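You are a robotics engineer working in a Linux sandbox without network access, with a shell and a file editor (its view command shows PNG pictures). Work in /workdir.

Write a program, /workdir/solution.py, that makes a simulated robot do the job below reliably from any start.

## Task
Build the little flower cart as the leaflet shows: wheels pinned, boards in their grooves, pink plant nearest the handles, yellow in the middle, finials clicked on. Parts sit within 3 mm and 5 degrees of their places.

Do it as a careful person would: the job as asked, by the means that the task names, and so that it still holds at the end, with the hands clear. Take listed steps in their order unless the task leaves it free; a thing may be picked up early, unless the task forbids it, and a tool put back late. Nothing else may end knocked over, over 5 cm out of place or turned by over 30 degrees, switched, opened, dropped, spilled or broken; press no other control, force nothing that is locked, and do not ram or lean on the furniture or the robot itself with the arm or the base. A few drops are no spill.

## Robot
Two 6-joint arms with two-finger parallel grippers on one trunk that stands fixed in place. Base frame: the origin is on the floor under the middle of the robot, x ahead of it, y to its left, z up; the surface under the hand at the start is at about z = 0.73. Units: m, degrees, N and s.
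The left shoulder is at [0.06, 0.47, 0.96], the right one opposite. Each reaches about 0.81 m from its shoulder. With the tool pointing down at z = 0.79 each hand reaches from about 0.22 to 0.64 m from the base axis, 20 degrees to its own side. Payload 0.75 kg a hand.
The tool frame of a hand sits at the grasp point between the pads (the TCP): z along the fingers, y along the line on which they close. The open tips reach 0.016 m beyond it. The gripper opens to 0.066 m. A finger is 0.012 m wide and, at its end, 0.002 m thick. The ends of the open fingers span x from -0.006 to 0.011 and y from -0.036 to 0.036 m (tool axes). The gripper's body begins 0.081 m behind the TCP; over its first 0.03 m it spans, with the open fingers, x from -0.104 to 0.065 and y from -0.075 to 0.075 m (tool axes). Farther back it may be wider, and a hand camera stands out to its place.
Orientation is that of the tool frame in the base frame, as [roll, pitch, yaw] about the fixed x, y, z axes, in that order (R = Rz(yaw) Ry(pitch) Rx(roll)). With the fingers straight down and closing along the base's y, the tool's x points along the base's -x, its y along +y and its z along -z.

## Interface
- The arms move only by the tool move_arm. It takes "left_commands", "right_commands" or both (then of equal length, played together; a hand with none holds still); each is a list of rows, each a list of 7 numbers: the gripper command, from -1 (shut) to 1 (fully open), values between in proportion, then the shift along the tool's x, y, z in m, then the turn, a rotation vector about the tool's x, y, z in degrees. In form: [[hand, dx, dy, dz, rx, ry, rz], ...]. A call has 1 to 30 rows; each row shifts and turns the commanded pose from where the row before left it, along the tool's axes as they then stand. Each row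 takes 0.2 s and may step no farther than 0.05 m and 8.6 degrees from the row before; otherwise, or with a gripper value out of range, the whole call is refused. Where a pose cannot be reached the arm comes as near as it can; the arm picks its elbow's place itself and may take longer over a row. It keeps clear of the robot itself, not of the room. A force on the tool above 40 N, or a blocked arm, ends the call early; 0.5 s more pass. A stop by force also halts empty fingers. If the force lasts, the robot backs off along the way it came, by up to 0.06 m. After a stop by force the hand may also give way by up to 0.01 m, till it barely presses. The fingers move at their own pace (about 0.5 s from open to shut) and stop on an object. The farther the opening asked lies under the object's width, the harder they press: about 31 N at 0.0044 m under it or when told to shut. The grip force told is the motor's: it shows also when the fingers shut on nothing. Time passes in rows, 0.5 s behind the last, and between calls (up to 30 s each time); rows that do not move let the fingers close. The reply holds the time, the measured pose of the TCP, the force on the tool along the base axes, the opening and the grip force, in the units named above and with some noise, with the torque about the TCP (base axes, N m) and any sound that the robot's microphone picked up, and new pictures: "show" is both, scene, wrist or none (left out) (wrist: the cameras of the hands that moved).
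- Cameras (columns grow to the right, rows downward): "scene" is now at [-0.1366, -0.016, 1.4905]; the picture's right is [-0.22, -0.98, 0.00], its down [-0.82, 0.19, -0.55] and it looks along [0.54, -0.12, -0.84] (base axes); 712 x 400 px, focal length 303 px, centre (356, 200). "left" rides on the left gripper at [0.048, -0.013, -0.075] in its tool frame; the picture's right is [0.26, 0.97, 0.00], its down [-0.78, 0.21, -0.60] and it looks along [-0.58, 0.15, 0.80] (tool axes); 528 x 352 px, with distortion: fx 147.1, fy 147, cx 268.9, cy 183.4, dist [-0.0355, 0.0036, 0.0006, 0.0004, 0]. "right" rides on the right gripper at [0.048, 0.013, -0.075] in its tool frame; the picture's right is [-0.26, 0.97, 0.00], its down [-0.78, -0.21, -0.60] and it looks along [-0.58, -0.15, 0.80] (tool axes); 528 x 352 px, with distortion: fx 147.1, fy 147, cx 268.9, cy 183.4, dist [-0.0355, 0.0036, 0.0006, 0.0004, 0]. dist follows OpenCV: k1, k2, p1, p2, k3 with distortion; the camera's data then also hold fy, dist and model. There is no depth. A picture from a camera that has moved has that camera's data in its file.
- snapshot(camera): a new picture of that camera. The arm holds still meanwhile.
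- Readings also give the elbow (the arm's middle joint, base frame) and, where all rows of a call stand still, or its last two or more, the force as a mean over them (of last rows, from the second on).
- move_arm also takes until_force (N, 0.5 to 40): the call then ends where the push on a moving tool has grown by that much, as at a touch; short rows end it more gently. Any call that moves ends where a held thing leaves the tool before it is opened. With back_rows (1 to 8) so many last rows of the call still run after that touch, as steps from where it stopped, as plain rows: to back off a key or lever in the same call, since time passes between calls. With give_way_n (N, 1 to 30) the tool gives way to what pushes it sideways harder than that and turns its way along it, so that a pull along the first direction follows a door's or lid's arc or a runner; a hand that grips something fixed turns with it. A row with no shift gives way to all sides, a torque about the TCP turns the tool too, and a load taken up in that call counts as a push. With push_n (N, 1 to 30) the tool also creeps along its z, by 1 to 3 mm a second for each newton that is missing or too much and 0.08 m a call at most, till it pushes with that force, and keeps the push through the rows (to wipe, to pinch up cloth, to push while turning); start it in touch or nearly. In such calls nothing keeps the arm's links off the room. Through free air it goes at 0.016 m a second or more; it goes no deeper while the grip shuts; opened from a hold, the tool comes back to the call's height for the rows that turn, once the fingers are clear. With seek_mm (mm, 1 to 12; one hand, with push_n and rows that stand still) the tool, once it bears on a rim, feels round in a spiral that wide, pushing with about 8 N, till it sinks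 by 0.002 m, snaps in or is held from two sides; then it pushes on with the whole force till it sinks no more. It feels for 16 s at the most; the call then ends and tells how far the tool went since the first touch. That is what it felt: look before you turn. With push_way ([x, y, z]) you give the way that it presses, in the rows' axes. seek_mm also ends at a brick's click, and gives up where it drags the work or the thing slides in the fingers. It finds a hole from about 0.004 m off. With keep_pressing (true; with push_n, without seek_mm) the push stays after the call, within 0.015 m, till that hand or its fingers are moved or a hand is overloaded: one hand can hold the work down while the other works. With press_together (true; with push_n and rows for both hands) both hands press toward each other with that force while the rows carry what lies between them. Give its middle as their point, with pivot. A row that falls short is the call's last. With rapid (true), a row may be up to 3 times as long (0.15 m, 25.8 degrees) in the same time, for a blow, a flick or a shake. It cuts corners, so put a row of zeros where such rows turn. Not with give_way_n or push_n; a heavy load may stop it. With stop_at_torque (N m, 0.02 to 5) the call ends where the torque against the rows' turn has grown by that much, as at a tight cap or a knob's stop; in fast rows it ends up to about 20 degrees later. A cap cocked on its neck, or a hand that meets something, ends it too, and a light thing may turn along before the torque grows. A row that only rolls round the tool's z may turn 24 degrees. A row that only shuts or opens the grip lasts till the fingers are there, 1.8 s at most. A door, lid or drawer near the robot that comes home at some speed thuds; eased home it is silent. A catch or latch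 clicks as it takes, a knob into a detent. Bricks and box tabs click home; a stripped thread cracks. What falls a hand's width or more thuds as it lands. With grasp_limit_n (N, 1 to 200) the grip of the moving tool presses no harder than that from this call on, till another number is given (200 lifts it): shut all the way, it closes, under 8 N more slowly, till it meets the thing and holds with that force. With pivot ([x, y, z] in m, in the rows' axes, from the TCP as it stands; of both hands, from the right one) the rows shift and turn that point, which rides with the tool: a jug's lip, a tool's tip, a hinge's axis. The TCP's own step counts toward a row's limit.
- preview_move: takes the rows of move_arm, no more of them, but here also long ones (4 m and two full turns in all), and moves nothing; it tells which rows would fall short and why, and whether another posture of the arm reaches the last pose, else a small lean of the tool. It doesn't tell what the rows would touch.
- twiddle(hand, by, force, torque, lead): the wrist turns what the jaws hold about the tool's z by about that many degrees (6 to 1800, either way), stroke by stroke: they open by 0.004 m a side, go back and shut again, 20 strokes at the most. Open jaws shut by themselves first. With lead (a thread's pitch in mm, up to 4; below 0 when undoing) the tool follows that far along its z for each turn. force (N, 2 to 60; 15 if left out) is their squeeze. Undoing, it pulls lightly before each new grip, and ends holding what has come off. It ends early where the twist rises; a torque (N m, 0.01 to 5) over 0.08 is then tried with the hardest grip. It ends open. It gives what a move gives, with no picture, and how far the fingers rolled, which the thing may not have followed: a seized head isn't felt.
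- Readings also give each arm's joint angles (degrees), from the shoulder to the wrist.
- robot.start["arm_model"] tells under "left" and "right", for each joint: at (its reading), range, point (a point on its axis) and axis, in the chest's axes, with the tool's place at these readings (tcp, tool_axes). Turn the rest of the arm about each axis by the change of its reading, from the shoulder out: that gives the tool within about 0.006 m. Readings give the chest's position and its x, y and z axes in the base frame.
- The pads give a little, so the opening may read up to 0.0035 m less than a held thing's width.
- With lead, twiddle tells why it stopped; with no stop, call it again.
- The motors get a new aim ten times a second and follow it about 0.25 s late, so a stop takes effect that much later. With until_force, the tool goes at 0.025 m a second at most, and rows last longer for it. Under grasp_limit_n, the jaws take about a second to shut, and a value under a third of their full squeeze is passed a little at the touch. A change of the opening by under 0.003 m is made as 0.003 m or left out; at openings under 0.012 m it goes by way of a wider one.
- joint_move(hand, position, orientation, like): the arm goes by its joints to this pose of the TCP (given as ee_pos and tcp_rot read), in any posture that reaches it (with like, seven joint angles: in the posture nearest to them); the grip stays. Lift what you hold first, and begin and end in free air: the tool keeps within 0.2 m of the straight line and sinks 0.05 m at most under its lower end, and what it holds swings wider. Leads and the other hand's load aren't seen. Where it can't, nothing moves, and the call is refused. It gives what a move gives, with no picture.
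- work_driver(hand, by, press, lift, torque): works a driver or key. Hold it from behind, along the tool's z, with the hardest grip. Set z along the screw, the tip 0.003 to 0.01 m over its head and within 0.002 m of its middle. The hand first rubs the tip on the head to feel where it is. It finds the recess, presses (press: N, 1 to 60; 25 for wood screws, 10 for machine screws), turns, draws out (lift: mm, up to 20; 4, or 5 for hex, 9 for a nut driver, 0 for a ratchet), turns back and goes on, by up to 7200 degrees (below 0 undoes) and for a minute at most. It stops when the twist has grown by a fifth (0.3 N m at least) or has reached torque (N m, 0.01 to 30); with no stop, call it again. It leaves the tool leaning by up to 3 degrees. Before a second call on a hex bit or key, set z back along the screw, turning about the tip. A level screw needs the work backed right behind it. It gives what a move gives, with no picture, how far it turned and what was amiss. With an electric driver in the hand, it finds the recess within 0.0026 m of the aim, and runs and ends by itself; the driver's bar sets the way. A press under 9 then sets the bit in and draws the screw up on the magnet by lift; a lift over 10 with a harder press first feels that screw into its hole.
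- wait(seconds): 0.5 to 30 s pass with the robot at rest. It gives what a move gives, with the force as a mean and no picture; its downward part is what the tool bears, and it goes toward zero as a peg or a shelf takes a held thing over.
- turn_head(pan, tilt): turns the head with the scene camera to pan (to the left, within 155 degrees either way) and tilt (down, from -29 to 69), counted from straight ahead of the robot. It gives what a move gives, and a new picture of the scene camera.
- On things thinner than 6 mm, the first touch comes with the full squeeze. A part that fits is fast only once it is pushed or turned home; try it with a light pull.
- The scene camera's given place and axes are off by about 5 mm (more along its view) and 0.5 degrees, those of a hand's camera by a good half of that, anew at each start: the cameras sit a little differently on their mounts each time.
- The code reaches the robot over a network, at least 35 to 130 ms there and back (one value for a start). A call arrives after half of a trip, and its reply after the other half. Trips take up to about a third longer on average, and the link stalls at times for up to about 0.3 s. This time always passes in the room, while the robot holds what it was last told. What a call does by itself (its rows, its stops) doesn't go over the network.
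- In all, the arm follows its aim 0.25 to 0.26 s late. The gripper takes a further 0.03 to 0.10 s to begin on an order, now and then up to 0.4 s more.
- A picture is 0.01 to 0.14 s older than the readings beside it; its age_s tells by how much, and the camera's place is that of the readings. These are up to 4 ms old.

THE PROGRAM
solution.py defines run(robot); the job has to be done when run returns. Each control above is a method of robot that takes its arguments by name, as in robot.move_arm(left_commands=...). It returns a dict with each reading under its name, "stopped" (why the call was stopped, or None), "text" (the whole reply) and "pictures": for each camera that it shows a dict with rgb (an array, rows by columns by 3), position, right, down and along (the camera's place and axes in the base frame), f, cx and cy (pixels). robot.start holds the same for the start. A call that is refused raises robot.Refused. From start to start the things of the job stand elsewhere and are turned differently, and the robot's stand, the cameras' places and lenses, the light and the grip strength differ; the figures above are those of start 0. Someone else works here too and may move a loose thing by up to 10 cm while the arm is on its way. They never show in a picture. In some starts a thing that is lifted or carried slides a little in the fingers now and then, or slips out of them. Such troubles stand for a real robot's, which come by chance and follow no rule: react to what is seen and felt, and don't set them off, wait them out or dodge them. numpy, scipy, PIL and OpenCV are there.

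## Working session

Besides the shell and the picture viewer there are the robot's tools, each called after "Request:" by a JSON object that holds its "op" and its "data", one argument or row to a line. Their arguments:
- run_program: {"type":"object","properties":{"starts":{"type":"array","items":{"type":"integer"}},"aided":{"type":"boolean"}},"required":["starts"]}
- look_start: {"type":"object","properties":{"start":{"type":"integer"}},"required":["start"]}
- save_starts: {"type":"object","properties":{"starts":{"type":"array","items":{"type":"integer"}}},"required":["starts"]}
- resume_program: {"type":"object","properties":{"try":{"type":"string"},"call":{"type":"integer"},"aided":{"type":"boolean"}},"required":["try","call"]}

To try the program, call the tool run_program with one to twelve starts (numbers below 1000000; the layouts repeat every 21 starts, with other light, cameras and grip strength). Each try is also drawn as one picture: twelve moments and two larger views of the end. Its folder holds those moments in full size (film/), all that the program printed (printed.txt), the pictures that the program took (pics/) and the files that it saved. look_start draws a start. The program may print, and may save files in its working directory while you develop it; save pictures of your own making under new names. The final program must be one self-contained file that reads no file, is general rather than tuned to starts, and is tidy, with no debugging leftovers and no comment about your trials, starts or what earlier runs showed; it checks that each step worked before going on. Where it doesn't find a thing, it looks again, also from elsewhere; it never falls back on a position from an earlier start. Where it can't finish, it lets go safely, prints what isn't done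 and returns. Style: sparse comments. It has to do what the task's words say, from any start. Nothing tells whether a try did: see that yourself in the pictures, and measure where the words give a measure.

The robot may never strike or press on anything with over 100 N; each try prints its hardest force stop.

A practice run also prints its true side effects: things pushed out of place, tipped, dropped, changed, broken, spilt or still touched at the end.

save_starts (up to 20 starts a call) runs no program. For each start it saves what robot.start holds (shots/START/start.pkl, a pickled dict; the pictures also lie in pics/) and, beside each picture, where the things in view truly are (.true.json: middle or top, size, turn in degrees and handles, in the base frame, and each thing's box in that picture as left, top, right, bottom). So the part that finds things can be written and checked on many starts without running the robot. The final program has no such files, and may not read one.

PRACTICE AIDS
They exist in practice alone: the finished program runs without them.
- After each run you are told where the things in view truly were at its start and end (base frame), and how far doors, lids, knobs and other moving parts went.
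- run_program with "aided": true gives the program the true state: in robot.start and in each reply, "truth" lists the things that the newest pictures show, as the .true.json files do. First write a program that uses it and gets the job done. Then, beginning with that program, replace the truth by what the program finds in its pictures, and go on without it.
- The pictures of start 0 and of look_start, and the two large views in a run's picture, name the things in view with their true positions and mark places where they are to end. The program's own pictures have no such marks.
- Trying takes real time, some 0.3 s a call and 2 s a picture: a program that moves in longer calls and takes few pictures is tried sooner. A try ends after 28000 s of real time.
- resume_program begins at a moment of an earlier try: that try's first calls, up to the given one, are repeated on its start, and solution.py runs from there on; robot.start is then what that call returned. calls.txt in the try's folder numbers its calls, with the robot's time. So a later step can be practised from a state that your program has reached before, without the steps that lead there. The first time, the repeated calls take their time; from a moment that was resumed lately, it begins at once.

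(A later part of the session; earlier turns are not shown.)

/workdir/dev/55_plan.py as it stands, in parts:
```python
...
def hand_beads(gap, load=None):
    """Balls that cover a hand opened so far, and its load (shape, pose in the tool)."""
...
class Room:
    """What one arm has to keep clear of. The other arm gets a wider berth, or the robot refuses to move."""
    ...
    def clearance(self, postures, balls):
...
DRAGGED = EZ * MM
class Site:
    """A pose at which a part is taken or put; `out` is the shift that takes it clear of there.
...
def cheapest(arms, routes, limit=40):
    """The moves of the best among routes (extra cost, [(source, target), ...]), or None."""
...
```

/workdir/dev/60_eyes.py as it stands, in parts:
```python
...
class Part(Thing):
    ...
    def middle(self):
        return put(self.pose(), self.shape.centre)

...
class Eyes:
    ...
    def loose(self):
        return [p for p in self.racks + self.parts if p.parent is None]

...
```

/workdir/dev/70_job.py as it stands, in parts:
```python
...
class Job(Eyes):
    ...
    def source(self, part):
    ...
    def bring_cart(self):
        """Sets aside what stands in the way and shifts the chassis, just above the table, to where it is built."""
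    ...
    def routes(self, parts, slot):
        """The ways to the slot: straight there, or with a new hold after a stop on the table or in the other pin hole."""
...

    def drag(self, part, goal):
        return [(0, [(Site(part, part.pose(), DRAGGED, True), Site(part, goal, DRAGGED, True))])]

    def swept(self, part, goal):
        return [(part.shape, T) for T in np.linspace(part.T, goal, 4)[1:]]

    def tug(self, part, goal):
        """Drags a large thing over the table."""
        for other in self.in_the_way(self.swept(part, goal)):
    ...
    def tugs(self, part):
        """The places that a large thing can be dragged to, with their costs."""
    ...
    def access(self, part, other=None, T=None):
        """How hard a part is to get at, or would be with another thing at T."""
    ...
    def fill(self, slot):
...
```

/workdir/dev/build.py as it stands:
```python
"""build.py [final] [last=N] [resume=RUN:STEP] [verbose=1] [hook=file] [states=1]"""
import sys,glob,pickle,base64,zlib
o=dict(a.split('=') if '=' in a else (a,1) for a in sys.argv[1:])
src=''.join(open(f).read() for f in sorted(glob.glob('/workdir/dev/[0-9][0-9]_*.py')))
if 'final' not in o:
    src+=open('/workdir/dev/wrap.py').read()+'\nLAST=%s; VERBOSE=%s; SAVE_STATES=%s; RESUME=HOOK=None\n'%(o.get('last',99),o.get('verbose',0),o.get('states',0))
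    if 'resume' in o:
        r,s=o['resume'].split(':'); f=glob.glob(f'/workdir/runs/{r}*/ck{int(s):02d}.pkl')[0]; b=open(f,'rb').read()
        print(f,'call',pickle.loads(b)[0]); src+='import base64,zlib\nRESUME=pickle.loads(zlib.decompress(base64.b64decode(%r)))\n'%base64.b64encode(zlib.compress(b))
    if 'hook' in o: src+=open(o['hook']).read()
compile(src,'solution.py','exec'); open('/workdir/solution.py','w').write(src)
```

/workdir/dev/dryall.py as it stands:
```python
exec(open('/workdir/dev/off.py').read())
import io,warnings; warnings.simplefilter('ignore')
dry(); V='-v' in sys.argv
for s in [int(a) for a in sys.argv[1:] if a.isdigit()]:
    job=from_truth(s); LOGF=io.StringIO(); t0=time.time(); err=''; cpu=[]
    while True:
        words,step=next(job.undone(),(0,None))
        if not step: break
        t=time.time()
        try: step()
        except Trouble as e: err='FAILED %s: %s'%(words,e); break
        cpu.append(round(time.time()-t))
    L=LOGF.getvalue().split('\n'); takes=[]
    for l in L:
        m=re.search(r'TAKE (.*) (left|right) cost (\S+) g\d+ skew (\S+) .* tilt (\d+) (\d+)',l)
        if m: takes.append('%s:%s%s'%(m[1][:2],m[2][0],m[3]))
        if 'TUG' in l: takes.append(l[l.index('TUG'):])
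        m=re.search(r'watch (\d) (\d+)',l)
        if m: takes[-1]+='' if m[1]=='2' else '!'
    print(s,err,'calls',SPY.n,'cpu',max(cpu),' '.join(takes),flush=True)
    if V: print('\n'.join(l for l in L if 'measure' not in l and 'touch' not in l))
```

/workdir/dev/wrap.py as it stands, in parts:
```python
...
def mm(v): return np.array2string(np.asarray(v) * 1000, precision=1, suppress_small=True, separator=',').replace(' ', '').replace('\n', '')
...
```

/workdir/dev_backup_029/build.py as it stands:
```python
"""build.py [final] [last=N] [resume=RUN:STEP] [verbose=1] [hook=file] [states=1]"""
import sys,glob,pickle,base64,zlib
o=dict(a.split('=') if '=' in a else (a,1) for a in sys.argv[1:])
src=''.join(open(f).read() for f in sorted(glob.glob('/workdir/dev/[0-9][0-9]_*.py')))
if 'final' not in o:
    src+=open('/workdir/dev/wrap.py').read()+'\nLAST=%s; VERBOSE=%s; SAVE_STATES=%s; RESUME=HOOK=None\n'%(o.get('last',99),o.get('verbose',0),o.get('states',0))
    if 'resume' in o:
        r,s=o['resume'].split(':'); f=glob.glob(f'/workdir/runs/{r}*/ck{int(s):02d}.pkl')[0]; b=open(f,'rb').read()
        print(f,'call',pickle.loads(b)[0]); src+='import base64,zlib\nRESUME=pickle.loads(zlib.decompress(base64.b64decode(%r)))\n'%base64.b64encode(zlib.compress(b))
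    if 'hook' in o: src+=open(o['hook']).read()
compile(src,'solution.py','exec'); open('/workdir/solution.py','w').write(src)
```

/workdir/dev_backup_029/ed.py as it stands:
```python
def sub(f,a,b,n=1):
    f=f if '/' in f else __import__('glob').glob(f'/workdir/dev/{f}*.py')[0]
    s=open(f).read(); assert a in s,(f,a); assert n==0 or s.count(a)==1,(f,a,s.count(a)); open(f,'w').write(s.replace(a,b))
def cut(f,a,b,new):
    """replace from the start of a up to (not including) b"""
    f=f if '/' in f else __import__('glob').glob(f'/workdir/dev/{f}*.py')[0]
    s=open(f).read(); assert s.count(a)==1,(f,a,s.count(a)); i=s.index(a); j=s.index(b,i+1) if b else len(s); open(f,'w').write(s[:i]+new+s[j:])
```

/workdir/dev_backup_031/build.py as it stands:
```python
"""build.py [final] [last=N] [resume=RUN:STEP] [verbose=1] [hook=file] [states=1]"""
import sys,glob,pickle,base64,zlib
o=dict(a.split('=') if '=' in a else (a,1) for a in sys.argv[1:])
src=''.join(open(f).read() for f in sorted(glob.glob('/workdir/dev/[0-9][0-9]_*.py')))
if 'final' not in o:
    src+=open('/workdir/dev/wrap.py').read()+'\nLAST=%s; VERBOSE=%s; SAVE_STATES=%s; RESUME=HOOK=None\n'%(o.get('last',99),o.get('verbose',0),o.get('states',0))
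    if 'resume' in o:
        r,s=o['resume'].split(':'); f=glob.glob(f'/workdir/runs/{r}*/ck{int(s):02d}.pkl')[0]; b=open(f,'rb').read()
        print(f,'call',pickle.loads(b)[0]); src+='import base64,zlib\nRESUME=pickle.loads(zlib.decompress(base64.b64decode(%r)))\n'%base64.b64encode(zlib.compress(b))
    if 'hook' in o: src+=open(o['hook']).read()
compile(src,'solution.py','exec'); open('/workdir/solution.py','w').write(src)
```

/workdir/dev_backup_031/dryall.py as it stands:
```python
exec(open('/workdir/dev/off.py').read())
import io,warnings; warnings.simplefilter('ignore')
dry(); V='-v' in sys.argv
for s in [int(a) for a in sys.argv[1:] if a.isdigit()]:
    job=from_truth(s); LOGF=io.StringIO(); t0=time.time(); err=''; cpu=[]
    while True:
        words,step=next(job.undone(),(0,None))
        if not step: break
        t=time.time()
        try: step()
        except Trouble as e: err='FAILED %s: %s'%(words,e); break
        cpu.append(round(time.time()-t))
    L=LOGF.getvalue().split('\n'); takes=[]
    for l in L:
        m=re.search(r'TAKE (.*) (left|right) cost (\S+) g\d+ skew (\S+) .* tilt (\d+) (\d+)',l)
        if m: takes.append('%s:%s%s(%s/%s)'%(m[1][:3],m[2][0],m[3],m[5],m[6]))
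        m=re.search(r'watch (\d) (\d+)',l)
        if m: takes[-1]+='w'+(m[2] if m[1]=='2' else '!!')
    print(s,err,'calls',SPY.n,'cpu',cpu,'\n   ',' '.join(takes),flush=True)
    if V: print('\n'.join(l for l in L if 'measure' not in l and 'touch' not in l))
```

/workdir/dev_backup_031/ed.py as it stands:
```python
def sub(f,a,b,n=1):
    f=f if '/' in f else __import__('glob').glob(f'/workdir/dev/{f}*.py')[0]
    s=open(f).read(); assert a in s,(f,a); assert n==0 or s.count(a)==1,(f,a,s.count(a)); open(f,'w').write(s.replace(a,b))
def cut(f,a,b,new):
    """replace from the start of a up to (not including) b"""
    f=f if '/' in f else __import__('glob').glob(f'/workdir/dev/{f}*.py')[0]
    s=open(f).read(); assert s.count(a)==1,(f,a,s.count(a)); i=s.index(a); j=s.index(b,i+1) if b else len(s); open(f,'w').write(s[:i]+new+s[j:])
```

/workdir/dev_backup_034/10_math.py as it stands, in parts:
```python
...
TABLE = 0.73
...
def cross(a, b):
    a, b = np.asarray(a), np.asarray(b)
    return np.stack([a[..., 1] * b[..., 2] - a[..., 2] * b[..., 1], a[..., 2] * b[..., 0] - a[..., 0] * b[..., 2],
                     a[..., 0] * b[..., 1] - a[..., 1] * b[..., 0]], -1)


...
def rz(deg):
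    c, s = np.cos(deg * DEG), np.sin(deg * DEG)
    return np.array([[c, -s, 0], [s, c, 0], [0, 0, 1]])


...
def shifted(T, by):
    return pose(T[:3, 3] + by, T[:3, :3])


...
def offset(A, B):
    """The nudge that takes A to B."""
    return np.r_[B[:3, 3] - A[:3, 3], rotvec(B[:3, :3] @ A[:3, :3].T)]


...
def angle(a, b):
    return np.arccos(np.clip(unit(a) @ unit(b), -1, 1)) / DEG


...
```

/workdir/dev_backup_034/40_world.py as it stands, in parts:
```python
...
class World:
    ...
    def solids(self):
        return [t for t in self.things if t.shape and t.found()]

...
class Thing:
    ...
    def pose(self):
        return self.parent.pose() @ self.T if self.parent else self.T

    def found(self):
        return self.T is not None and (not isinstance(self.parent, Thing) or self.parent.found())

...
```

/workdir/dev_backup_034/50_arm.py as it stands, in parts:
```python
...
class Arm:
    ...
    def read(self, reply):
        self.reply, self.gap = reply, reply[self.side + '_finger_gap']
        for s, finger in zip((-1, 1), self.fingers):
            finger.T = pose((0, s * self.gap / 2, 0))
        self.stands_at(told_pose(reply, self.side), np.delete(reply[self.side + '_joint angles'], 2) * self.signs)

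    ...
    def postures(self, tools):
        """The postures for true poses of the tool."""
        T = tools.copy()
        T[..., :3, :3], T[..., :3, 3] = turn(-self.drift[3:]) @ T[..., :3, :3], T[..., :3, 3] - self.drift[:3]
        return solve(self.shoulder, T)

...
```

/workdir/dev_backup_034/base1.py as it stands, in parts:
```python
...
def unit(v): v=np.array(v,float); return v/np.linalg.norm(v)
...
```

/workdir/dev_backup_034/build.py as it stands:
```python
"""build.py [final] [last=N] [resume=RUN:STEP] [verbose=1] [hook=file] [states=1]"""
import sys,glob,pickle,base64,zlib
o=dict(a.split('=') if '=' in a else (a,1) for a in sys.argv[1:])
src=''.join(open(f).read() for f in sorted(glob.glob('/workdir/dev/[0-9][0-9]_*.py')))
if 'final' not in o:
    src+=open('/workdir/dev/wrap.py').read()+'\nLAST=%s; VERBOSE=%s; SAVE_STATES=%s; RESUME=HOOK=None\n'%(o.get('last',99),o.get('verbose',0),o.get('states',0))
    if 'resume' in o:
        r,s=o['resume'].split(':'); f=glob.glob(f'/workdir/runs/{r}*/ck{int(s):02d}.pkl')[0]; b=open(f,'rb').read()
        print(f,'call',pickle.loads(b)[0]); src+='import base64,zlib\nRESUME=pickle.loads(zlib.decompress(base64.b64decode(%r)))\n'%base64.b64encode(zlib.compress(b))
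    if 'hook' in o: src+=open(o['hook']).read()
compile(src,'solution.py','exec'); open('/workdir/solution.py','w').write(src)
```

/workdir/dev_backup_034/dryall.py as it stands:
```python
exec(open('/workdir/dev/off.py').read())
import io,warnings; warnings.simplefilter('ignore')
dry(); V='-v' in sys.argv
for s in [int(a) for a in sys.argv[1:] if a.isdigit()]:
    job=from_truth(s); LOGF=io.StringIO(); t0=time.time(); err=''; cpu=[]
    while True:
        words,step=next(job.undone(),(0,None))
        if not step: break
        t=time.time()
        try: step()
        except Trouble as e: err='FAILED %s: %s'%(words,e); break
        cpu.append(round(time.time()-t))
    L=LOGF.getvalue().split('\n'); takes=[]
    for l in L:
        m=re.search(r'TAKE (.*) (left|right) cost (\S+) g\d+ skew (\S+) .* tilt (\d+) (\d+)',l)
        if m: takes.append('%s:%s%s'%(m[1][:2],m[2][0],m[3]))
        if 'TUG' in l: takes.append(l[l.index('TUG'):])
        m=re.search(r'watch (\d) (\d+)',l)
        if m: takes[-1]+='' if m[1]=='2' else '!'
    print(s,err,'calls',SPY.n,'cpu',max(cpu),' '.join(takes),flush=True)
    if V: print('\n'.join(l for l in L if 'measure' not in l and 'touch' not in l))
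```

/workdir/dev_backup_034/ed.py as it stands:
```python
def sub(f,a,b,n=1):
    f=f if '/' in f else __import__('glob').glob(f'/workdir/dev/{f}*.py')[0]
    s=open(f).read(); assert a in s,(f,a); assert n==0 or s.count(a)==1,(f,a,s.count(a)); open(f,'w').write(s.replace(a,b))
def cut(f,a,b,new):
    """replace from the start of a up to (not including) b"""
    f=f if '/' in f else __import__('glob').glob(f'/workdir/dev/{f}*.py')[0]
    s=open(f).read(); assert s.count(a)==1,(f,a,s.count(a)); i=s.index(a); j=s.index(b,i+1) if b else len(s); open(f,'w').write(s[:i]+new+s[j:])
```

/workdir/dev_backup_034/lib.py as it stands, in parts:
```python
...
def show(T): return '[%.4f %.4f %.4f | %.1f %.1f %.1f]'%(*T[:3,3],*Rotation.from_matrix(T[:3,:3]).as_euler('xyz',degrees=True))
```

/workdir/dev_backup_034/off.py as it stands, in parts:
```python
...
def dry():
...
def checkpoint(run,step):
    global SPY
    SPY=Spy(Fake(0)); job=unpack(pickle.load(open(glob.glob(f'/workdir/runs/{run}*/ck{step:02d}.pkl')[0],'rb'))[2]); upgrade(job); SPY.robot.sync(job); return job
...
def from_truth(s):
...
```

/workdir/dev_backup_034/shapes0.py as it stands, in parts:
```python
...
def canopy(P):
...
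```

```bash
cd /workdir && cat > /tmp/x.py <<'EOF'
exec(open('/workdir/dev/off.py').read()); import io
dry(); job=from_truth(3); LOGF=io.StringIO(); job.bring_cart()
print([ (p.name,show(p.pose())) for p in job.loose() if p.found()])
W=[p for p in job.parts if p.name=='wheel']; print([(show(w.pose()),job.access(w)) for w in W])
part=min(W,key=job.access); rack=job.racks[0]
for other in job.parts+[rack]:
    if other.found() and other is not part and other.shape.radius<0.06: print(other.name, '%.3f'%np.linalg.norm(other.middle()-part.middle()), job.access(part,other))
for cost,goal in sorted(job.tugs(rack),key=lambda t:t[0]):
    m=cheapest(job.arms,job.drag(rack,goal))
    print('%.1f'%cost,mm((goal-rack.T)[:2,3]),job.access(part,rack,goal),m and m[0].cost)
print(cheapest(job.arms,job.routes(W,job.slots[0])))
EOF
OMP_NUM_THREADS=1 python /tmp/x.py; cat dev/lib.py | head -12
```

```text
[('wheel rack', '[650.2 -112.5 730.0 | 0.0 0.0 -91.0]'), ('board rack', '[395.5 337.0 730.0 | 0.0 0.0 -82.0]'), ('canopy', '[591.0 260.0 730.0 | 0.0 0.0 -104.0]'), ('chassis', '[350.0 0.0 730.0 | 0.0 0.0 -90.0]'), ('pink plant', '[474.0 -136.0 730.0 | 0.0 0.0 13.0]'), ('yellow plant', '[386.0 -362.0 730.0 | 0.0 0.0 -170.0]'), ('purple plant', '[443.0 -217.0 730.0 | 0.0 0.0 -78.0]'), ('finial', '[506.0 491.0 739.0 | -0.0 81.0 -37.0]'), ('finial', '[523.0 -13.0 739.0 | -0.0 81.0 -74.0]'), ('linch pin', '[562.8 -174.5 736.0 | 98.0 90.0 0.0]'), ('linch pin', '[513.5 -280.0 736.0 | 179.0 90.0 0.0]')]
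[('[621.0 -67.0 782.0 | 90.0 0.0 -91.0]', 99), ('[681.0 -68.0 782.0 | 90.0 0.0 -91.0]', 99)]
pink plant 0.163 99
yellow plant 0.378 99
purple plant 0.233 99
finial 0.571 99
finial 0.120 99
linch pin 0.130 99
wheel 0.060 99
linch pin 0.243 99
tail board 0.448 99
1.1 [25.,0.] 99 None
1.1 [21.7,12.5] 99 None
1.1 [12.5,21.7] 99 None
1.1 [0.,25.] 99 None
1.1 [-12.5,-21.7] 2.5751218568467475 None
1.1 [0.,-25.] 2.850986813959494 None
1.1 [12.5,-21.7] 99 None
1.1 [21.7,-12.5] 99 None
1.8 [50.,0.] 99 None
1.8 [43.3,25.] 99 None
1.8 [25.,43.3] 99 None
1.8 [0.,50.] 99 None
1.8 [0.,-50.] 2.5277660644666193 None
1.8 [25.,-43.3] 99 None
1.8 [43.3,-25.] 99 None
2.4 [37.5,65.] 99 None
2.4 [0.,75.] 4.376540428576007 None
2.4 [0.,-75.] 1.689055566215095 None
2.4 [37.5,-65.] 99 None
2.6 [-12.5,21.7] 99 None
2.6 [-21.7,12.5] 3.061734682972663 None
2.6 [-25.,0.] 2.6146937971891973 None
2.6 [-21.7,-12.5] 2.587703338738871 None
3.0 [50.,86.6] 99 None
3.0 [0.,100.] 3.24728074940648 None
3.0 [0.,-100.] 1.452044188003252 None
3.0 [50.,-86.6] 99 None
3.2 [-25.,43.3] 4.064376498304355 None
3.2 [-43.3,25.] 2.6566663694598267 None
3.2 [-50.,0.] 1.7000043245771272 None
3.2 [-43.3,-25.] 1.3984100754053141 None
3.2 [-25.,-43.3] 1.455695366822547 None
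3.9 [-37.5,65.] 2.7481344937819534 None
3.9 [-65.,-37.5] 0.6226702086771724 None
3.9 [-37.5,-65.] 0.6475582207778989 None
4.5 [-50.,86.6] 1.6243115814776932 None
4.5 [-50.,-86.6] 0.35630553963584993 None
5.4 [-65.,37.5] 2.2318198170632404 None
5.4 [-75.,0.] 0.7398275015588727 None
6.0 [-86.6,-50.] 0.2569376458944594 None
7.5 [-86.6,50.] 1.3787179648069023 None
7.5 [-100.,0.] 0.594381125482128 None
None
import sys, json, glob, pickle, time
from PIL import Image
SRC=sorted(glob.glob('/workdir/dev/[0-9][0-9]_*.py'))
for f in SRC: exec(compile(open(f).read(),f,'exec'))
def load(path):
    d=json.load(open(path[:-4]+'.json')); d['rgb']=np.array(Image.open(path).convert('RGB')); v=View(d); v.path=path; return v
def render(view,cam,bodies):
    W,H=view.size; u,v=np.meshgrid(np.arange(W),np.arange(H)); rays=view.rays(np.stack([u,v],-1).reshape(-1,2))@cam[:3,:3].T
    out=[]
    for k in range(0,len(rays),20000):
        t,c,n,w=cast(bodies,cam[:3,3],rays[k:k+20000]); out.append(COLOURS[c]*(0.68+0.32*n[:,2:]+0.08*n[:,:1]))
    return np.concatenate(out).reshape(H,W,3).astype(np.uint8)
```

```bash
cd /workdir && cat > /tmp/x.py <<'EOF'
exec(open('/workdir/dev/off.py').read()); import io
dry(); job=from_truth(3); LOGF=io.StringIO(); job.bring_cart()
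W=[p for p in job.parts if p.name=='wheel']; part=W[0]; rack=job.racks[0]
goal=shifted(rack.T,np.array([-0.025,0,0]))
def st(): m=cheapest(job.arms,job.drag(rack,goal)); return job.access(part), m and m[0].cost
S=[p for p in job.loose() if p.shape.radius<0.06]
for n in (1,len(S)):
  for c in itertools.combinations(S,n):
    kept=[p.T for p in c]
    for p in c: p.T=None
    print([p.name for p in c],st())
    for p,T in zip(c,kept): p.T=T
T=job.canopy.T; job.canopy.T=None; print('canopy',st())
src=job.source(part); 
for a in job.arms: print(a.side, src.cost(a).min(), Site(rack,rack.T,DRAGGED,True).cost(a).min())
EOF
OMP_NUM_THREADS=1 python /tmp/x.py
```

```text
['pink plant'] (99, None)
['yellow plant'] (99, None)
['purple plant'] (99, None)
['finial'] (99, None)
['finial'] (99, None)
['linch pin'] (99, None)
['linch pin'] (99, None)
['pink plant', 'yellow plant', 'purple plant', 'finial', 'finial', 'linch pin', 'linch pin'] (99, None)
canopy (99, None)
left inf inf
right 0.6411864566266873 0.5951416507704467
```

```bash
cd /workdir && cat >> /tmp/x.py <<'EOF'
job.canopy.T=T
print(show(job.leaflet.T), show(checkpoint('034_start24',2).leaflet.T))
T=job.leaflet.T; job.leaflet.T=None; print('leaflet',st()); job.leaflet.T=T
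for p in job.parts:
    if p.parent: T=p.T; p.T=None; print(p.name,st() if p is not part else 0); p.T=T
a=job.arms[1]; src=job.source(part); c=src.cost(a)
for g,t in sorted(np.argwhere(c<np.inf).tolist(),key=lambda x:c[x[0],x[1]])[:14]:
    grasp=part.kind.grasps[g]; at,backed,lifted=a.postures(src.stops[:,g,t]); R=Room(a,[part],(),True); B=R.bodies; out=[]
    names=[t_.name for t_ in job.world.solids() if not any(map(t_.rides_on,[a,part,*job.arms]))]+['beyond','str']
    for b,n in zip(B,names):
        R.bodies=[b]; gp=R.clearance(np.linspace(at,backed,3),hand_beads(grasp.opening))
        if gp<0.004: out.append((n,round(gp*1000,1)))
    print(g,t,'%.1f'%c[g,t],out)
EOF
OMP_NUM_THREADS=1 python /tmp/x.py | tail -28
```

```text
['linch pin'] (99, None)
['pink plant', 'yellow plant', 'purple plant', 'finial', 'finial', 'linch pin', 'linch pin'] (99, None)
canopy (99, None)
left inf inf
right 0.6411864566266873 0.5951416507704467
[760.0 100.0 730.0 | 0.0 0.0 0.0] [741.7 -2.9 730.0 | 0.0 -0.5 -0.5]
leaflet (99, None)
wheel 0
pole (np.float64(2.2823729132533748), None)
wheel (99, None)
pole (99, None)
side board (99, None)
side board (99, None)
tail board (99, None)
3 6 0.6 [('pole', np.float64(-15.6))]
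4 42 0.8 [('pole', np.float64(-2.8))]
3 5 0.9 [('pole', np.float64(-17.0))]
4 41 1.0 [('pole', np.float64(-11.8))]
1 5 1.0 [('pole', np.float64(-14.1)), ('pole', np.float64(-6.3))]
2 41 1.1 [('pole', np.float64(-11.5)), ('pole', np.float64(-7.1))]
4 40 1.3 [('pole', np.float64(-14.3))]
2 40 1.4 [('pole', np.float64(-16.9)), ('pole', np.float64(-7.2))]
3 4 1.4 [('pole', np.float64(-14.1))]
1 4 1.4 [('pole', np.float64(-15.2)), ('pole', np.float64(-7.5))]
4 39 1.7 [('pole', np.float64(-12.4))]
2 39 1.8 [('pole', np.float64(-16.8)), ('pole', np.float64(-5.6))]
3 3 1.9 [('pole', np.float64(-13.0))]
1 3 2.0 [('pole', np.float64(-16.0)), ('pole', np.float64(-6.0))]
```

```bash
cd /workdir && cat > /tmp/x.py <<'EOF'
exec(open('/workdir/dev/off.py').read()); import io
for s in range(20):
    try: j=from_truth(s); print(s,j.info,'B',show(j.racks[1].T),'C',show(j.canopy.T))
    except Exception as e: print(s,repr(e))
EOF
OMP_NUM_THREADS=1 python /tmp/x.py; grep -h -m1 "find wheel rack" runs/03[0-4]_start*/log.txt | cut -d' ' -f3- | sort | uniq
```

```text
0 W [584.0 -270.0 730.0 | 0.0 0.0 -88.0] lying 0 finials 2 [] B [473.0 312.0 730.0 | 0.0 0.0 -87.0] C [625.0 213.0 730.0 | 0.0 0.0 -93.0]
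1 W [617.0 -259.0 730.0 | 0.0 0.0 -112.0] lying 0 finials 2 [] B [523.0 296.0 730.0 | 0.0 0.0 -88.0] C [670.0 185.0 730.0 | 0.0 0.0 -90.0]
2 W [597.0 -292.0 730.0 | 0.0 0.0 -86.0] lying 0 finials 1 [] B [425.0 353.0 730.0 | 0.0 0.0 -99.0] C [670.0 185.0 730.0 | 0.0 0.0 -90.0]
3 W [650.2 -112.5 730.0 | 0.0 0.0 -91.0] lying 2 finials 2 [] B [395.5 337.0 730.0 | 0.0 0.0 -82.0] C [591.0 260.0 730.0 | 0.0 0.0 -104.0]
4 W [623.0 -268.0 730.0 | 0.0 0.0 -117.0] lying 0 finials 2 [] B [397.0 325.0 730.0 | 0.0 0.0 -91.0] C [598.0 217.0 730.0 | 0.0 0.0 -78.0]
5 W [623.0 -155.0 730.0 | 0.0 0.0 -98.0] lying 1 finials 2 [] B [401.0 416.0 730.0 | 0.0 0.0 -118.0] C [670.0 285.0 730.0 | 0.0 0.0 -90.0]
6 W [629.0 -247.0 730.0 | 0.0 0.0 -73.0] lying 0 finials 2 [] B [412.0 352.0 730.0 | 0.0 0.0 -127.0] C [648.0 175.0 730.0 | 0.0 0.0 -87.0]
7 W [577.0 -200.0 730.0 | 0.0 0.0 -57.0] lying 0 finials 2 [] B [385.0 389.0 730.0 | 0.0 0.0 -102.0] C [670.0 235.0 730.0 | 0.0 0.0 -90.0]
8 W [619.0 -206.0 730.0 | 0.0 0.0 -85.0] lying 0 finials 2 [] B [560.0 378.0 730.0 | 0.0 0.0 -94.0] C [712.0 172.0 730.0 | 0.0 0.0 -90.0]
9 W [585.0 -245.0 730.0 | 0.0 0.0 -90.0] lying 2 finials 2 [] B [515.0 332.0 730.0 | 0.0 0.0 -92.0] C [670.0 185.0 730.0 | 0.0 0.0 -90.0]
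10 W [613.1 -275.5 730.0 | 0.0 0.0 -102.0] lying 0 finials 2 [] B [543.0 301.0 730.0 | 0.0 0.0 -87.0] C [720.0 185.0 730.0 | 0.0 0.0 -90.0]
11 W [590.4 -248.9 730.0 | 0.0 0.0 -87.0] lying 1 finials 1 [] B [520.0 293.0 730.0 | 0.0 0.0 -82.0] C [670.0 185.0 730.0 | 0.0 0.0 -90.0]
12 W [569.0 -181.0 730.0 | 0.0 0.0 -123.0] lying 0 finials 1 [] B [488.0 333.0 730.0 | 0.0 0.0 -79.0] C [732.0 336.0 730.0 | 0.0 0.0 17.0]
13 W [580.0 -289.0 730.0 | 0.0 0.0 -91.0] lying 1 finials 1 [] B [463.3 342.8 730.0 | 0.0 0.0 -84.0] C [670.0 185.0 730.0 | 0.0 0.0 -90.0]
14 W [556.4 -263.9 730.0 | 0.0 0.0 -94.0] lying 1 finials 2 [] B [490.0 319.0 730.0 | 0.0 0.0 -108.0] C [670.0 185.0 730.0 | 0.0 0.0 -90.0]
15 W [546.2 -243.3 730.0 | 0.0 0.0 -84.0] lying 0 finials 2 [] B [498.0 315.0 730.0 | 0.0 0.0 -83.0] C [670.0 185.0 730.0 | 0.0 0.0 -90.0]
16 W [561.5 -273.9 730.0 | 0.0 0.0 -81.0] lying 1 finials 2 [] B [478.0 366.3 730.0 | 0.0 0.0 -88.0] C [656.0 207.0 730.0 | 0.0 0.0 -89.0]
17 W [592.6 -292.5 730.0 | 0.0 0.0 -88.0] lying 0 finials 1 [] B [402.0 292.0 730.0 | 0.0 0.0 -75.0] C [670.0 185.0 730.0 | 0.0 0.0 -90.0]
18 W [609.0 -211.0 730.0 | 0.0 0.0 -58.0] lying 0 finials 2 [] B [485.0 276.7 730.0 | 0.0 0.0 -92.0] C [681.0 393.0 730.0 | 0.0 0.0 73.0]
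19 W [575.0 -257.0 730.0 | 0.0 0.0 -93.0] lying 0 finials 1 [] B [473.0 359.0 730.0 | 0.0 0.0 -99.0] C [670.0 185.0 730.0 | 0.0 0.0 -90.0]
find wheel rack [550.7 -258.9 730.0 | -0.0 0.0 -94.0]
find wheel rack [551.2 -244.3 730.0 | -0.0 0.0 -84.1]
find wheel rack [551.3 -260.1 730.0 | -0.0 0.0 -93.7]
find wheel rack [557.5 -268.9 730.0 | -0.0 0.0 -93.6]
find wheel rack [557.9 -268.9 730.0 | -0.0 0.0 -93.4]
find wheel rack [564.7 -263.9 730.0 | 0.0 -0.0 -94.0]
find wheel rack [564.8 -263.9 730.0 | -0.0 -0.0 -94.0]
find wheel rack [565.9 -285.1 730.0 | -0.0 -0.0 -81.2]
find wheel rack [567.2 -286.5 730.0 | -0.0 -0.0 -81.3]
find wheel rack [569.0 -202.8 730.0 | -0.0 -0.0 -57.3]
find wheel rack [569.7 -177.8 730.0 | -0.0 -0.0 -123.0]
find wheel rack [573.3 -290.3 730.0 | -0.0 0.0 -91.2]
find wheel rack [577.6 -200.7 730.0 | -0.0 -0.0 -56.6]
find wheel rack [577.6 -200.8 730.0 | 0.0 -0.0 -56.7]
find wheel rack [581.7 -245.4 730.0 | -0.0 0.0 -90.5]
find wheel rack [581.7 -261.0 730.0 | -0.0 0.0 -94.2]
find wheel rack [581.8 -260.4 730.0 | -0.0 0.0 -94.2]
find wheel rack [582.9 -264.2 730.0 | -0.0 0.0 -87.6]
find wheel rack [583.6 -245.3 730.0 | -0.0 0.0 -90.4]
find wheel rack [585.0 -266.8 730.0 | -0.0 0.0 -87.8]
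find wheel rack [589.7 -295.0 730.0 | -0.0 0.0 -88.5]
find wheel rack [589.9 -254.7 730.0 | -0.0 0.0 -86.8]
find wheel rack [590.4 -296.0 730.0 | -0.0 0.0 -88.5]
find wheel rack [591.3 -257.6 730.0 | -0.0 0.0 -87.2]
find wheel rack [592.3 -281.2 730.0 | -0.0 0.0 -87.9]
find wheel rack [592.6 -258.4 730.0 | -0.0 0.0 -87.0]
find wheel rack [594.5 -310.3 730.0 | -0.0 -0.0 -86.8]
find wheel rack [603.4 -209.9 730.0 | -0.0 0.0 -58.2]
find wheel rack [611.2 -201.0 730.0 | -0.0 0.0 -85.8]
find wheel rack [614.2 -270.8 730.0 | -0.0 0.0 -102.4]
find wheel rack [614.3 -272.1 730.0 | 0.0 0.0 -111.8]
find wheel rack [614.5 -271.6 730.0 | -0.0 0.0 -102.3]
find wheel rack [616.9 -205.3 730.0 | 0.0 -0.0 -85.2]
find wheel rack [618.5 -204.9 730.0 | -0.0 0.0 -84.9]
find wheel rack [619.8 -272.9 730.0 | -0.0 -0.0 -112.2]
find wheel rack [620.7 -272.9 730.0 | -0.0 0.0 -112.6]
find wheel rack [621.9 -148.9 730.0 | -0.0 0.0 -98.7]
find wheel rack [622.1 -271.4 730.0 | -0.0 0.0 -117.5]
find wheel rack [623.2 -149.7 730.0 | -0.0 0.0 -98.7]
find wheel rack [624.3 -271.5 730.0 | -0.0 0.0 -117.4]
find wheel rack [625.1 -276.7 730.0 | 0.0 0.0 -102.8]
find wheel rack [625.7 -277.1 730.0 | 0.0 0.0 -102.9]
find wheel rack [631.0 -249.4 730.0 | -0.0 -0.0 -72.6]
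find wheel rack [631.2 -249.5 730.0 | -0.0 -0.0 -72.8]
find wheel rack [637.1 -237.7 730.0 | 0.0 -0.0 -73.3]
find wheel rack [653.1 -119.0 730.0 | 0.0 0.0 -91.8]
find wheel rack [653.6 -119.3 730.0 | 0.0 0.0 -92.2]
find wheel rack [656.0 -100.3 730.0 | -0.0 0.0 -91.2]
find wheel rack [658.0 -101.0 730.0 | -0.0 0.0 -91.3]
```

```bash
cd /workdir && cat > dev/mcrack.py <<'EOF'
exec(open('/workdir/dev/off.py').read()); import io
dry(); job=from_truth(0); LOGF=io.StringIO(); job.cart.T=pose((0.35,0,TABLE),rz(-90)); job.leaflet.T=pose((0.745,0,TABLE))
for p in job.loose():
    if p.shape.radius<0.06: p.T=None
job.canopy.T=pose((0.67,0.235,TABLE),rz(90)); rack=job.racks[0]; W=[p for p in job.parts if p.name=='wheel']
for yaw in map(int,sys.argv[1:]):
    print('yaw',yaw)
    for x in (0.59,0.61,0.63,0.65,0.665):
        row=[]
        for y in (-0.08,-0.11,-0.14,-0.17,-0.2,-0.25,-0.3):
            rack.T=pose((x,y,TABLE),rz(yaw)); a=min(map(job.access,W)); m=cheapest(job.arms,job.drag(rack,shifted(rack.T,0.025*unit(np.array([-1,-0.5,0])))))
            row.append('%4.1f/%4.1f'%(a,m[0].cost if m else 99))
        print(x,' '.join(row),flush=True)
EOF
OMP_NUM_THREADS=1 python dev/mcrack.py -60 -75 -90 > /tmp/s0.txt & OMP_NUM_THREADS=1 python dev/mcrack.py -100 -110 -122 > /tmp/s1.txt; wait; cat /tmp/s0.txt /tmp/s1.txt
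```

```text
yaw -60
0.59  1.6/99.0  0.9/99.0  0.7/99.0  0.5/99.0  0.4/99.0  0.4/99.0  0.3/99.0
0.61  1.5/99.0  1.5/99.0  0.9/99.0  0.8/99.0  0.6/99.0  0.4/99.0  0.3/99.0
0.63  2.1/99.0  2.9/99.0  1.6/99.0  1.0/99.0  0.8/99.0  0.4/99.0  0.3/99.0
0.65  3.1/99.0  6.0/99.0 99.0/99.0  1.6/99.0  1.2/99.0  0.7/99.0  0.3/99.0
0.665  4.3/99.0 99.0/99.0 99.0/99.0  2.8/99.0  1.6/99.0  0.7/99.0  0.7/99.0
yaw -75
0.59  1.6/99.0  1.1/99.0  0.7/99.0  0.5/99.0  0.3/99.0  0.3/99.0  0.3/99.0
0.61  2.0/99.0  1.6/99.0  1.1/99.0  0.8/99.0  0.6/99.0  0.3/99.0  0.3/99.0
0.63  2.9/99.0  2.5/99.0  1.6/99.0  1.3/99.0  0.8/99.0  0.6/99.0  0.3/99.0
0.65  3.5/99.0  7.2/99.0  2.7/99.0  1.7/99.0  1.5/99.0  0.7/99.0  0.7/99.0
0.665  4.8/99.0 99.0/99.0 99.0/99.0  2.7/99.0  1.7/99.0  1.1/99.0  0.7/99.0
yaw -90
0.59  2.5/99.0  1.4/99.0  0.6/99.0  0.6/99.0  0.3/99.0  0.2/99.0  0.2/99.0
0.61  2.8/99.0  2.6/99.0  1.4/99.0  0.7/99.0  0.7/99.0  0.3/99.0  0.2/99.0
0.63  4.5/99.0  2.7/99.0  2.5/99.0  1.4/99.0  0.7/99.0  0.6/99.0  0.4/99.0
0.65 99.0/99.0 99.0/99.0  2.7/99.0  2.5/99.0  1.5/99.0  0.7/99.0  0.6/99.0
0.665 99.0/99.0 99.0/99.0 99.0/99.0  2.6/99.0  2.5/99.0  1.5/99.0  0.7/99.0
yaw -100
0.59  2.8/99.0  2.1/99.0  0.8/99.0  0.6/99.0  0.2/99.0  0.2/99.0  0.2/99.0
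0.61  3.3/99.0  2.8/99.0  1.7/99.0  0.8/99.0  0.6/99.0  0.3/99.0  0.2/99.0
0.63 99.0/99.0  3.1/99.0  2.7/99.0  1.7/99.0  1.0/99.0  0.6/99.0  0.3/99.0
0.65 99.0/99.0 99.0/99.0  3.1/99.0  2.7/99.0  1.8/99.0  0.7/99.0  0.7/99.0
0.665 99.0/99.0 99.0/99.0 99.0/99.0  2.9/99.0  2.6/99.0  1.4/99.0  0.7/99.0
yaw -110
0.59  3.6/99.0  3.4/99.0  1.4/99.0  0.5/99.0  0.2/99.0  0.2/99.0  0.1/99.0
0.61 99.0/99.0  3.2/99.0  3.0/99.0  1.4/99.0  0.6/99.0  0.2/99.0  0.2/99.0
0.63 99.0/99.0  4.4/99.0  3.0/99.0  2.9/99.0  1.4/99.0  0.6/99.0  0.2/99.0
0.65 99.0/99.0 99.0/99.0  4.2/99.0  2.9/99.0  2.8/99.0  1.4/99.0  0.6/99.0
0.665 99.0/99.0 99.0/99.0 99.0/99.0  3.6/99.0  2.8/99.0  1.9/99.0  0.8/99.0
yaw -122
0.59 99.0/99.0  5.0/99.0  3.5/99.0  1.1/99.0  0.4/99.0  0.2/99.0  0.1/99.0
0.61 99.0/99.0  6.0/99.0  4.9/99.0  3.5/99.0  1.2/99.0  0.2/99.0  0.2/99.0
0.63 99.0/99.0 99.0/99.0  5.0/99.0  4.3/99.0  3.7/99.0  0.6/99.0  0.2/99.0
0.65 99.0/99.0 99.0/99.0 99.0/99.0  4.4/99.0  3.7/99.0  2.0/99.0  0.6/99.0
0.665 99.0/99.0 99.0/99.0 99.0/99.0 99.0/99.0  3.7/99.0  3.1/99.0  1.4/99.0
```

```bash
cd /workdir && cat > /tmp/e6.py <<'EOF'
exec(open('/workdir/dev/ed.py').read())
cut('70',"    def drag(self, part, goal):","    def swept",'''    def drag(self, part, goal):
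        """The ways to drag a large thing: held itself, or towed by a pole that stands in it."""
        by = offset(part.T, goal)[:3]
        poles = [p for p in self.parts if p.parent is part and p.name == 'pole' and angle(by, offset(part.T, p.pose())[:3]) < 45]
        return [(6 * (handle in poles), [(Site(handle, handle.pose(), DRAGGED, True), Site(handle, shifted(handle.pose(), by), DRAGGED, True))])
                for handle in (part, *poles)]

''')
EOF
python /tmp/e6.py; grep -n "def angle" -A3 dev/10_math.py; cat > /tmp/x.py <<'EOF'
exec(open('/workdir/dev/off.py').read()); import io
dry(); 
for x,y,yaw in eval(sys.argv[1]):
    job=from_truth(0); LOGF=io.StringIO(); job.cart.T=job.station=pose((0.35,0,TABLE),rz(-90)); job.leaflet.T=pose((0.745,0,TABLE))
    for i,p in enumerate(job.loose()):
        if p.shape.radius<0.06: p.T[:2,3]=(0.25+0.06*(i%3),-0.4+0.06*(i//3))
    job.canopy.T=pose((0.67,0.235,TABLE),rz(90)); job.racks[0].T=pose((x,y,TABLE),rz(yaw)); t=time.time(); err=''
    try:
        for s in job.slots[:2]: job.fill(s)
    except Trouble as e: err=e
    print(x,y,yaw,err,[re.sub(r' g\d+ .*','',l.split(' ',2)[2]) for l in LOGF.getvalue().split('\n') if 'TAKE' in l or 'TUG' in l],'%.0fs'%(time.time()-t),flush=True)
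EOF
OMP_NUM_THREADS=1 python /tmp/x.py "[(0.65,-0.11,-90),(0.665,-0.09,-90),(0.665,-0.14,-60),(0.665,-0.11,-75)]" > /tmp/s0.txt 2>&1 & OMP_NUM_THREADS=1 python /tmp/x.py "[(0.63,-0.08,-100),(0.665,-0.11,-110),(0.65,-0.14,-122),(0.61,-0.08,-122)]" > /tmp/s1.txt 2>&1; wait; cat /tmp/s0.txt /tmp/s1.txt
```

```text
100:def angle(a, b):
101-    return np.arccos(np.clip(unit(a) @ unit(b), -1, 1)) / DEG
102-
103-
0.65 -0.11 -90  ['TUG wheel rack [-65.,-37.5]', 'TAKE pole right cost 0.3', 'TAKE wheel right cost 0.6', 'TUG wheel rack [-50.,0.]', 'TAKE wheel rack right cost 1.4', 'TAKE wheel right cost 0.5'] 8s
0.665 -0.09 -90  ['TUG wheel rack [-86.6,-50.]', 'TAKE pole right cost 0.9', 'TAKE wheel right cost 0.6', 'TUG wheel rack [-43.3,-25.]', 'TAKE wheel rack right cost 1.3', 'TAKE wheel right cost 0.5'] 7s
0.665 -0.14 -60  ['TUG wheel rack [-25.,-43.3]', 'TAKE pole right cost 0.8', 'TAKE wheel right cost 0.8', 'TUG wheel rack [-65.,-37.5]', 'TAKE wheel rack right cost 2.1', 'TAKE wheel right cost 0.6'] 5s
0.665 -0.11 -75  ['TUG wheel rack [-37.5,-65.]', 'TAKE pole right cost 0.8', 'TAKE wheel right cost 0.7', 'TUG wheel rack [-65.,-37.5]', 'TAKE wheel rack right cost 1.9', 'TAKE wheel right cost 0.5'] 6s
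0.63 -0.08 -100  ['TUG wheel rack [-65.,-37.5]', 'TAKE pole right cost 0.2', 'TAKE wheel right cost 0.6', 'TAKE wheel right cost 3.1'] 8s
0.665 -0.11 -110  ['TUG wheel rack [-86.6,-50.]', 'TAKE pole right cost 0.3', 'TAKE wheel right cost 0.5', 'TAKE wheel right cost 2.1'] 6s
0.65 -0.14 -122  ['TUG wheel rack [-65.,-37.5]', 'TAKE pole right cost 0.2', 'TAKE wheel right cost 0.5', 'TAKE wheel right cost 1.9'] 7s
0.61 -0.08 -122  ['TUG wheel rack [-86.6,-50.]', 'TAKE pole right cost 0.2', 'TAKE wheel right cost 0.2', 'TAKE wheel right cost 0.4'] 7s
```

```bash
cd /workdir && cat > /tmp/e6.py <<'EOF'
exec(open('/workdir/dev/ed.py').read())
cut('70',"    def drag(self, part, goal):","    def swept",'''    def drag(self, part, goal):
        """The ways to drag a large thing: held itself, or towed by a pole that stands in it if it will follow in line."""
        by, handles = offset(part.T, goal)[:3], [(0, part)]
        for pole in self.parts:
            if pole.parent is part and pole.name == 'pole':
                line = unit(offset(part.T, pole.pose())[:3])
                handles += [(6, pole)] * bool(by @ line > 0 and np.linalg.norm(cross(by, line)) < 0.018)
        return [(cost, [(Site(handle, handle.pose(), DRAGGED, True), Site(handle, shifted(handle.pose(), by), DRAGGED, True))])
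                for cost, handle in handles]

''')
EOF
python /tmp/e6.py; OMP_NUM_THREADS=1 python /tmp/x.py "[(0.65,-0.11,-90),(0.665,-0.09,-90),(0.665,-0.14,-60),(0.665,-0.11,-75)]" > /tmp/s0.txt 2>&1 & OMP_NUM_THREADS=1 python /tmp/x.py "[(0.63,-0.08,-100),(0.665,-0.11,-110),(0.65,-0.14,-122),(0.61,-0.08,-122)]" > /tmp/s1.txt 2>&1; wait; cat /tmp/s0.txt /tmp/s1.txt;  OMP_NUM_THREADS=1 timeout 500 python dev/dryall.py 3
```

```text
0.65 -0.11 -90  ['TUG wheel rack [-37.5,-65.]', 'TAKE pole right cost 0.3', 'TAKE wheel right cost 0.6', 'TUG wheel rack [-43.3,-25.]', 'TAKE wheel rack right cost 1.7', 'TAKE wheel right cost 0.5'] 8s
0.665 -0.09 -90  ['TUG wheel rack [-50.,-86.6]', 'TAKE pole right cost 0.8', 'TAKE wheel right cost 0.6', 'TUG wheel rack [-43.3,-25.]', 'TAKE wheel rack right cost 1.8', 'TAKE wheel right cost 0.5'] 7s
0.665 -0.14 -60  ['TUG wheel rack [-12.5,-21.7]', 'TAKE pole right cost 0.8', 'TAKE wheel right cost 1.5', 'TUG wheel rack [-86.6,-50.]', 'TAKE wheel rack right cost 2.2', 'TAKE wheel right cost 0.6'] 6s
0.665 -0.11 -75  ['TUG wheel rack [-25.,-43.3]', 'TAKE pole right cost 0.8', 'TAKE wheel right cost 1.4', 'TUG wheel rack [-86.6,-50.]', 'TAKE wheel rack right cost 2.1', 'TAKE wheel right cost 0.5'] 7s
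0.63 -0.08 -100  ['TUG wheel rack [-37.5,-65.]', 'TAKE pole right cost 0.2', 'TAKE wheel right cost 0.7', 'TUG wheel rack [-43.3,-25.]', 'TAKE wheel rack right cost 1.7', 'TAKE wheel right cost 0.5'] 9s
0.665 -0.11 -110  ['TUG wheel rack [-25.,-43.3]', 'TAKE pole right cost 0.3', 'TAKE wheel right cost 2.0', 'TUG wheel rack [-86.6,-50.]', 'TAKE wheel rack right cost 3.5', 'TAKE wheel right cost 0.3'] 11s
0.65 -0.14 -122  ['TUG wheel rack [-65.,-37.5]', 'TAKE pole right cost 0.2', 'TAKE wheel right cost 0.5', 'TAKE wheel right cost 1.9'] 7s
0.61 -0.08 -122  ['TUG wheel rack [-86.6,-50.]', 'TAKE pole right cost 0.2', 'TAKE wheel right cost 0.2', 'TAKE wheel right cost 0.4'] 7s
3  calls 1352 cpu 64 ch:l0.1 ch:r0.3 TUG wheel rack [-12.5,-21.7] po:r0.2 wh:r1.9 TUG wheel rack [-37.5,-65.] li:r6.5 wh:r2.5 wh:r1.5 li:r6.2 li:r0.7! li:r8.2 ta:l0.6 si:l0.1 si:l0.2 pi:r0.2 ye:r0.4 pu:r0.3 po:r0.8 po:r0.0 ca:l0.5 fi:l1.8 fi:r3.6 TUG wheel rack [50.,86.6] wh:r3.1
```

```bash
cd /workdir && python dev/build.py
```

```text
(no output)
```

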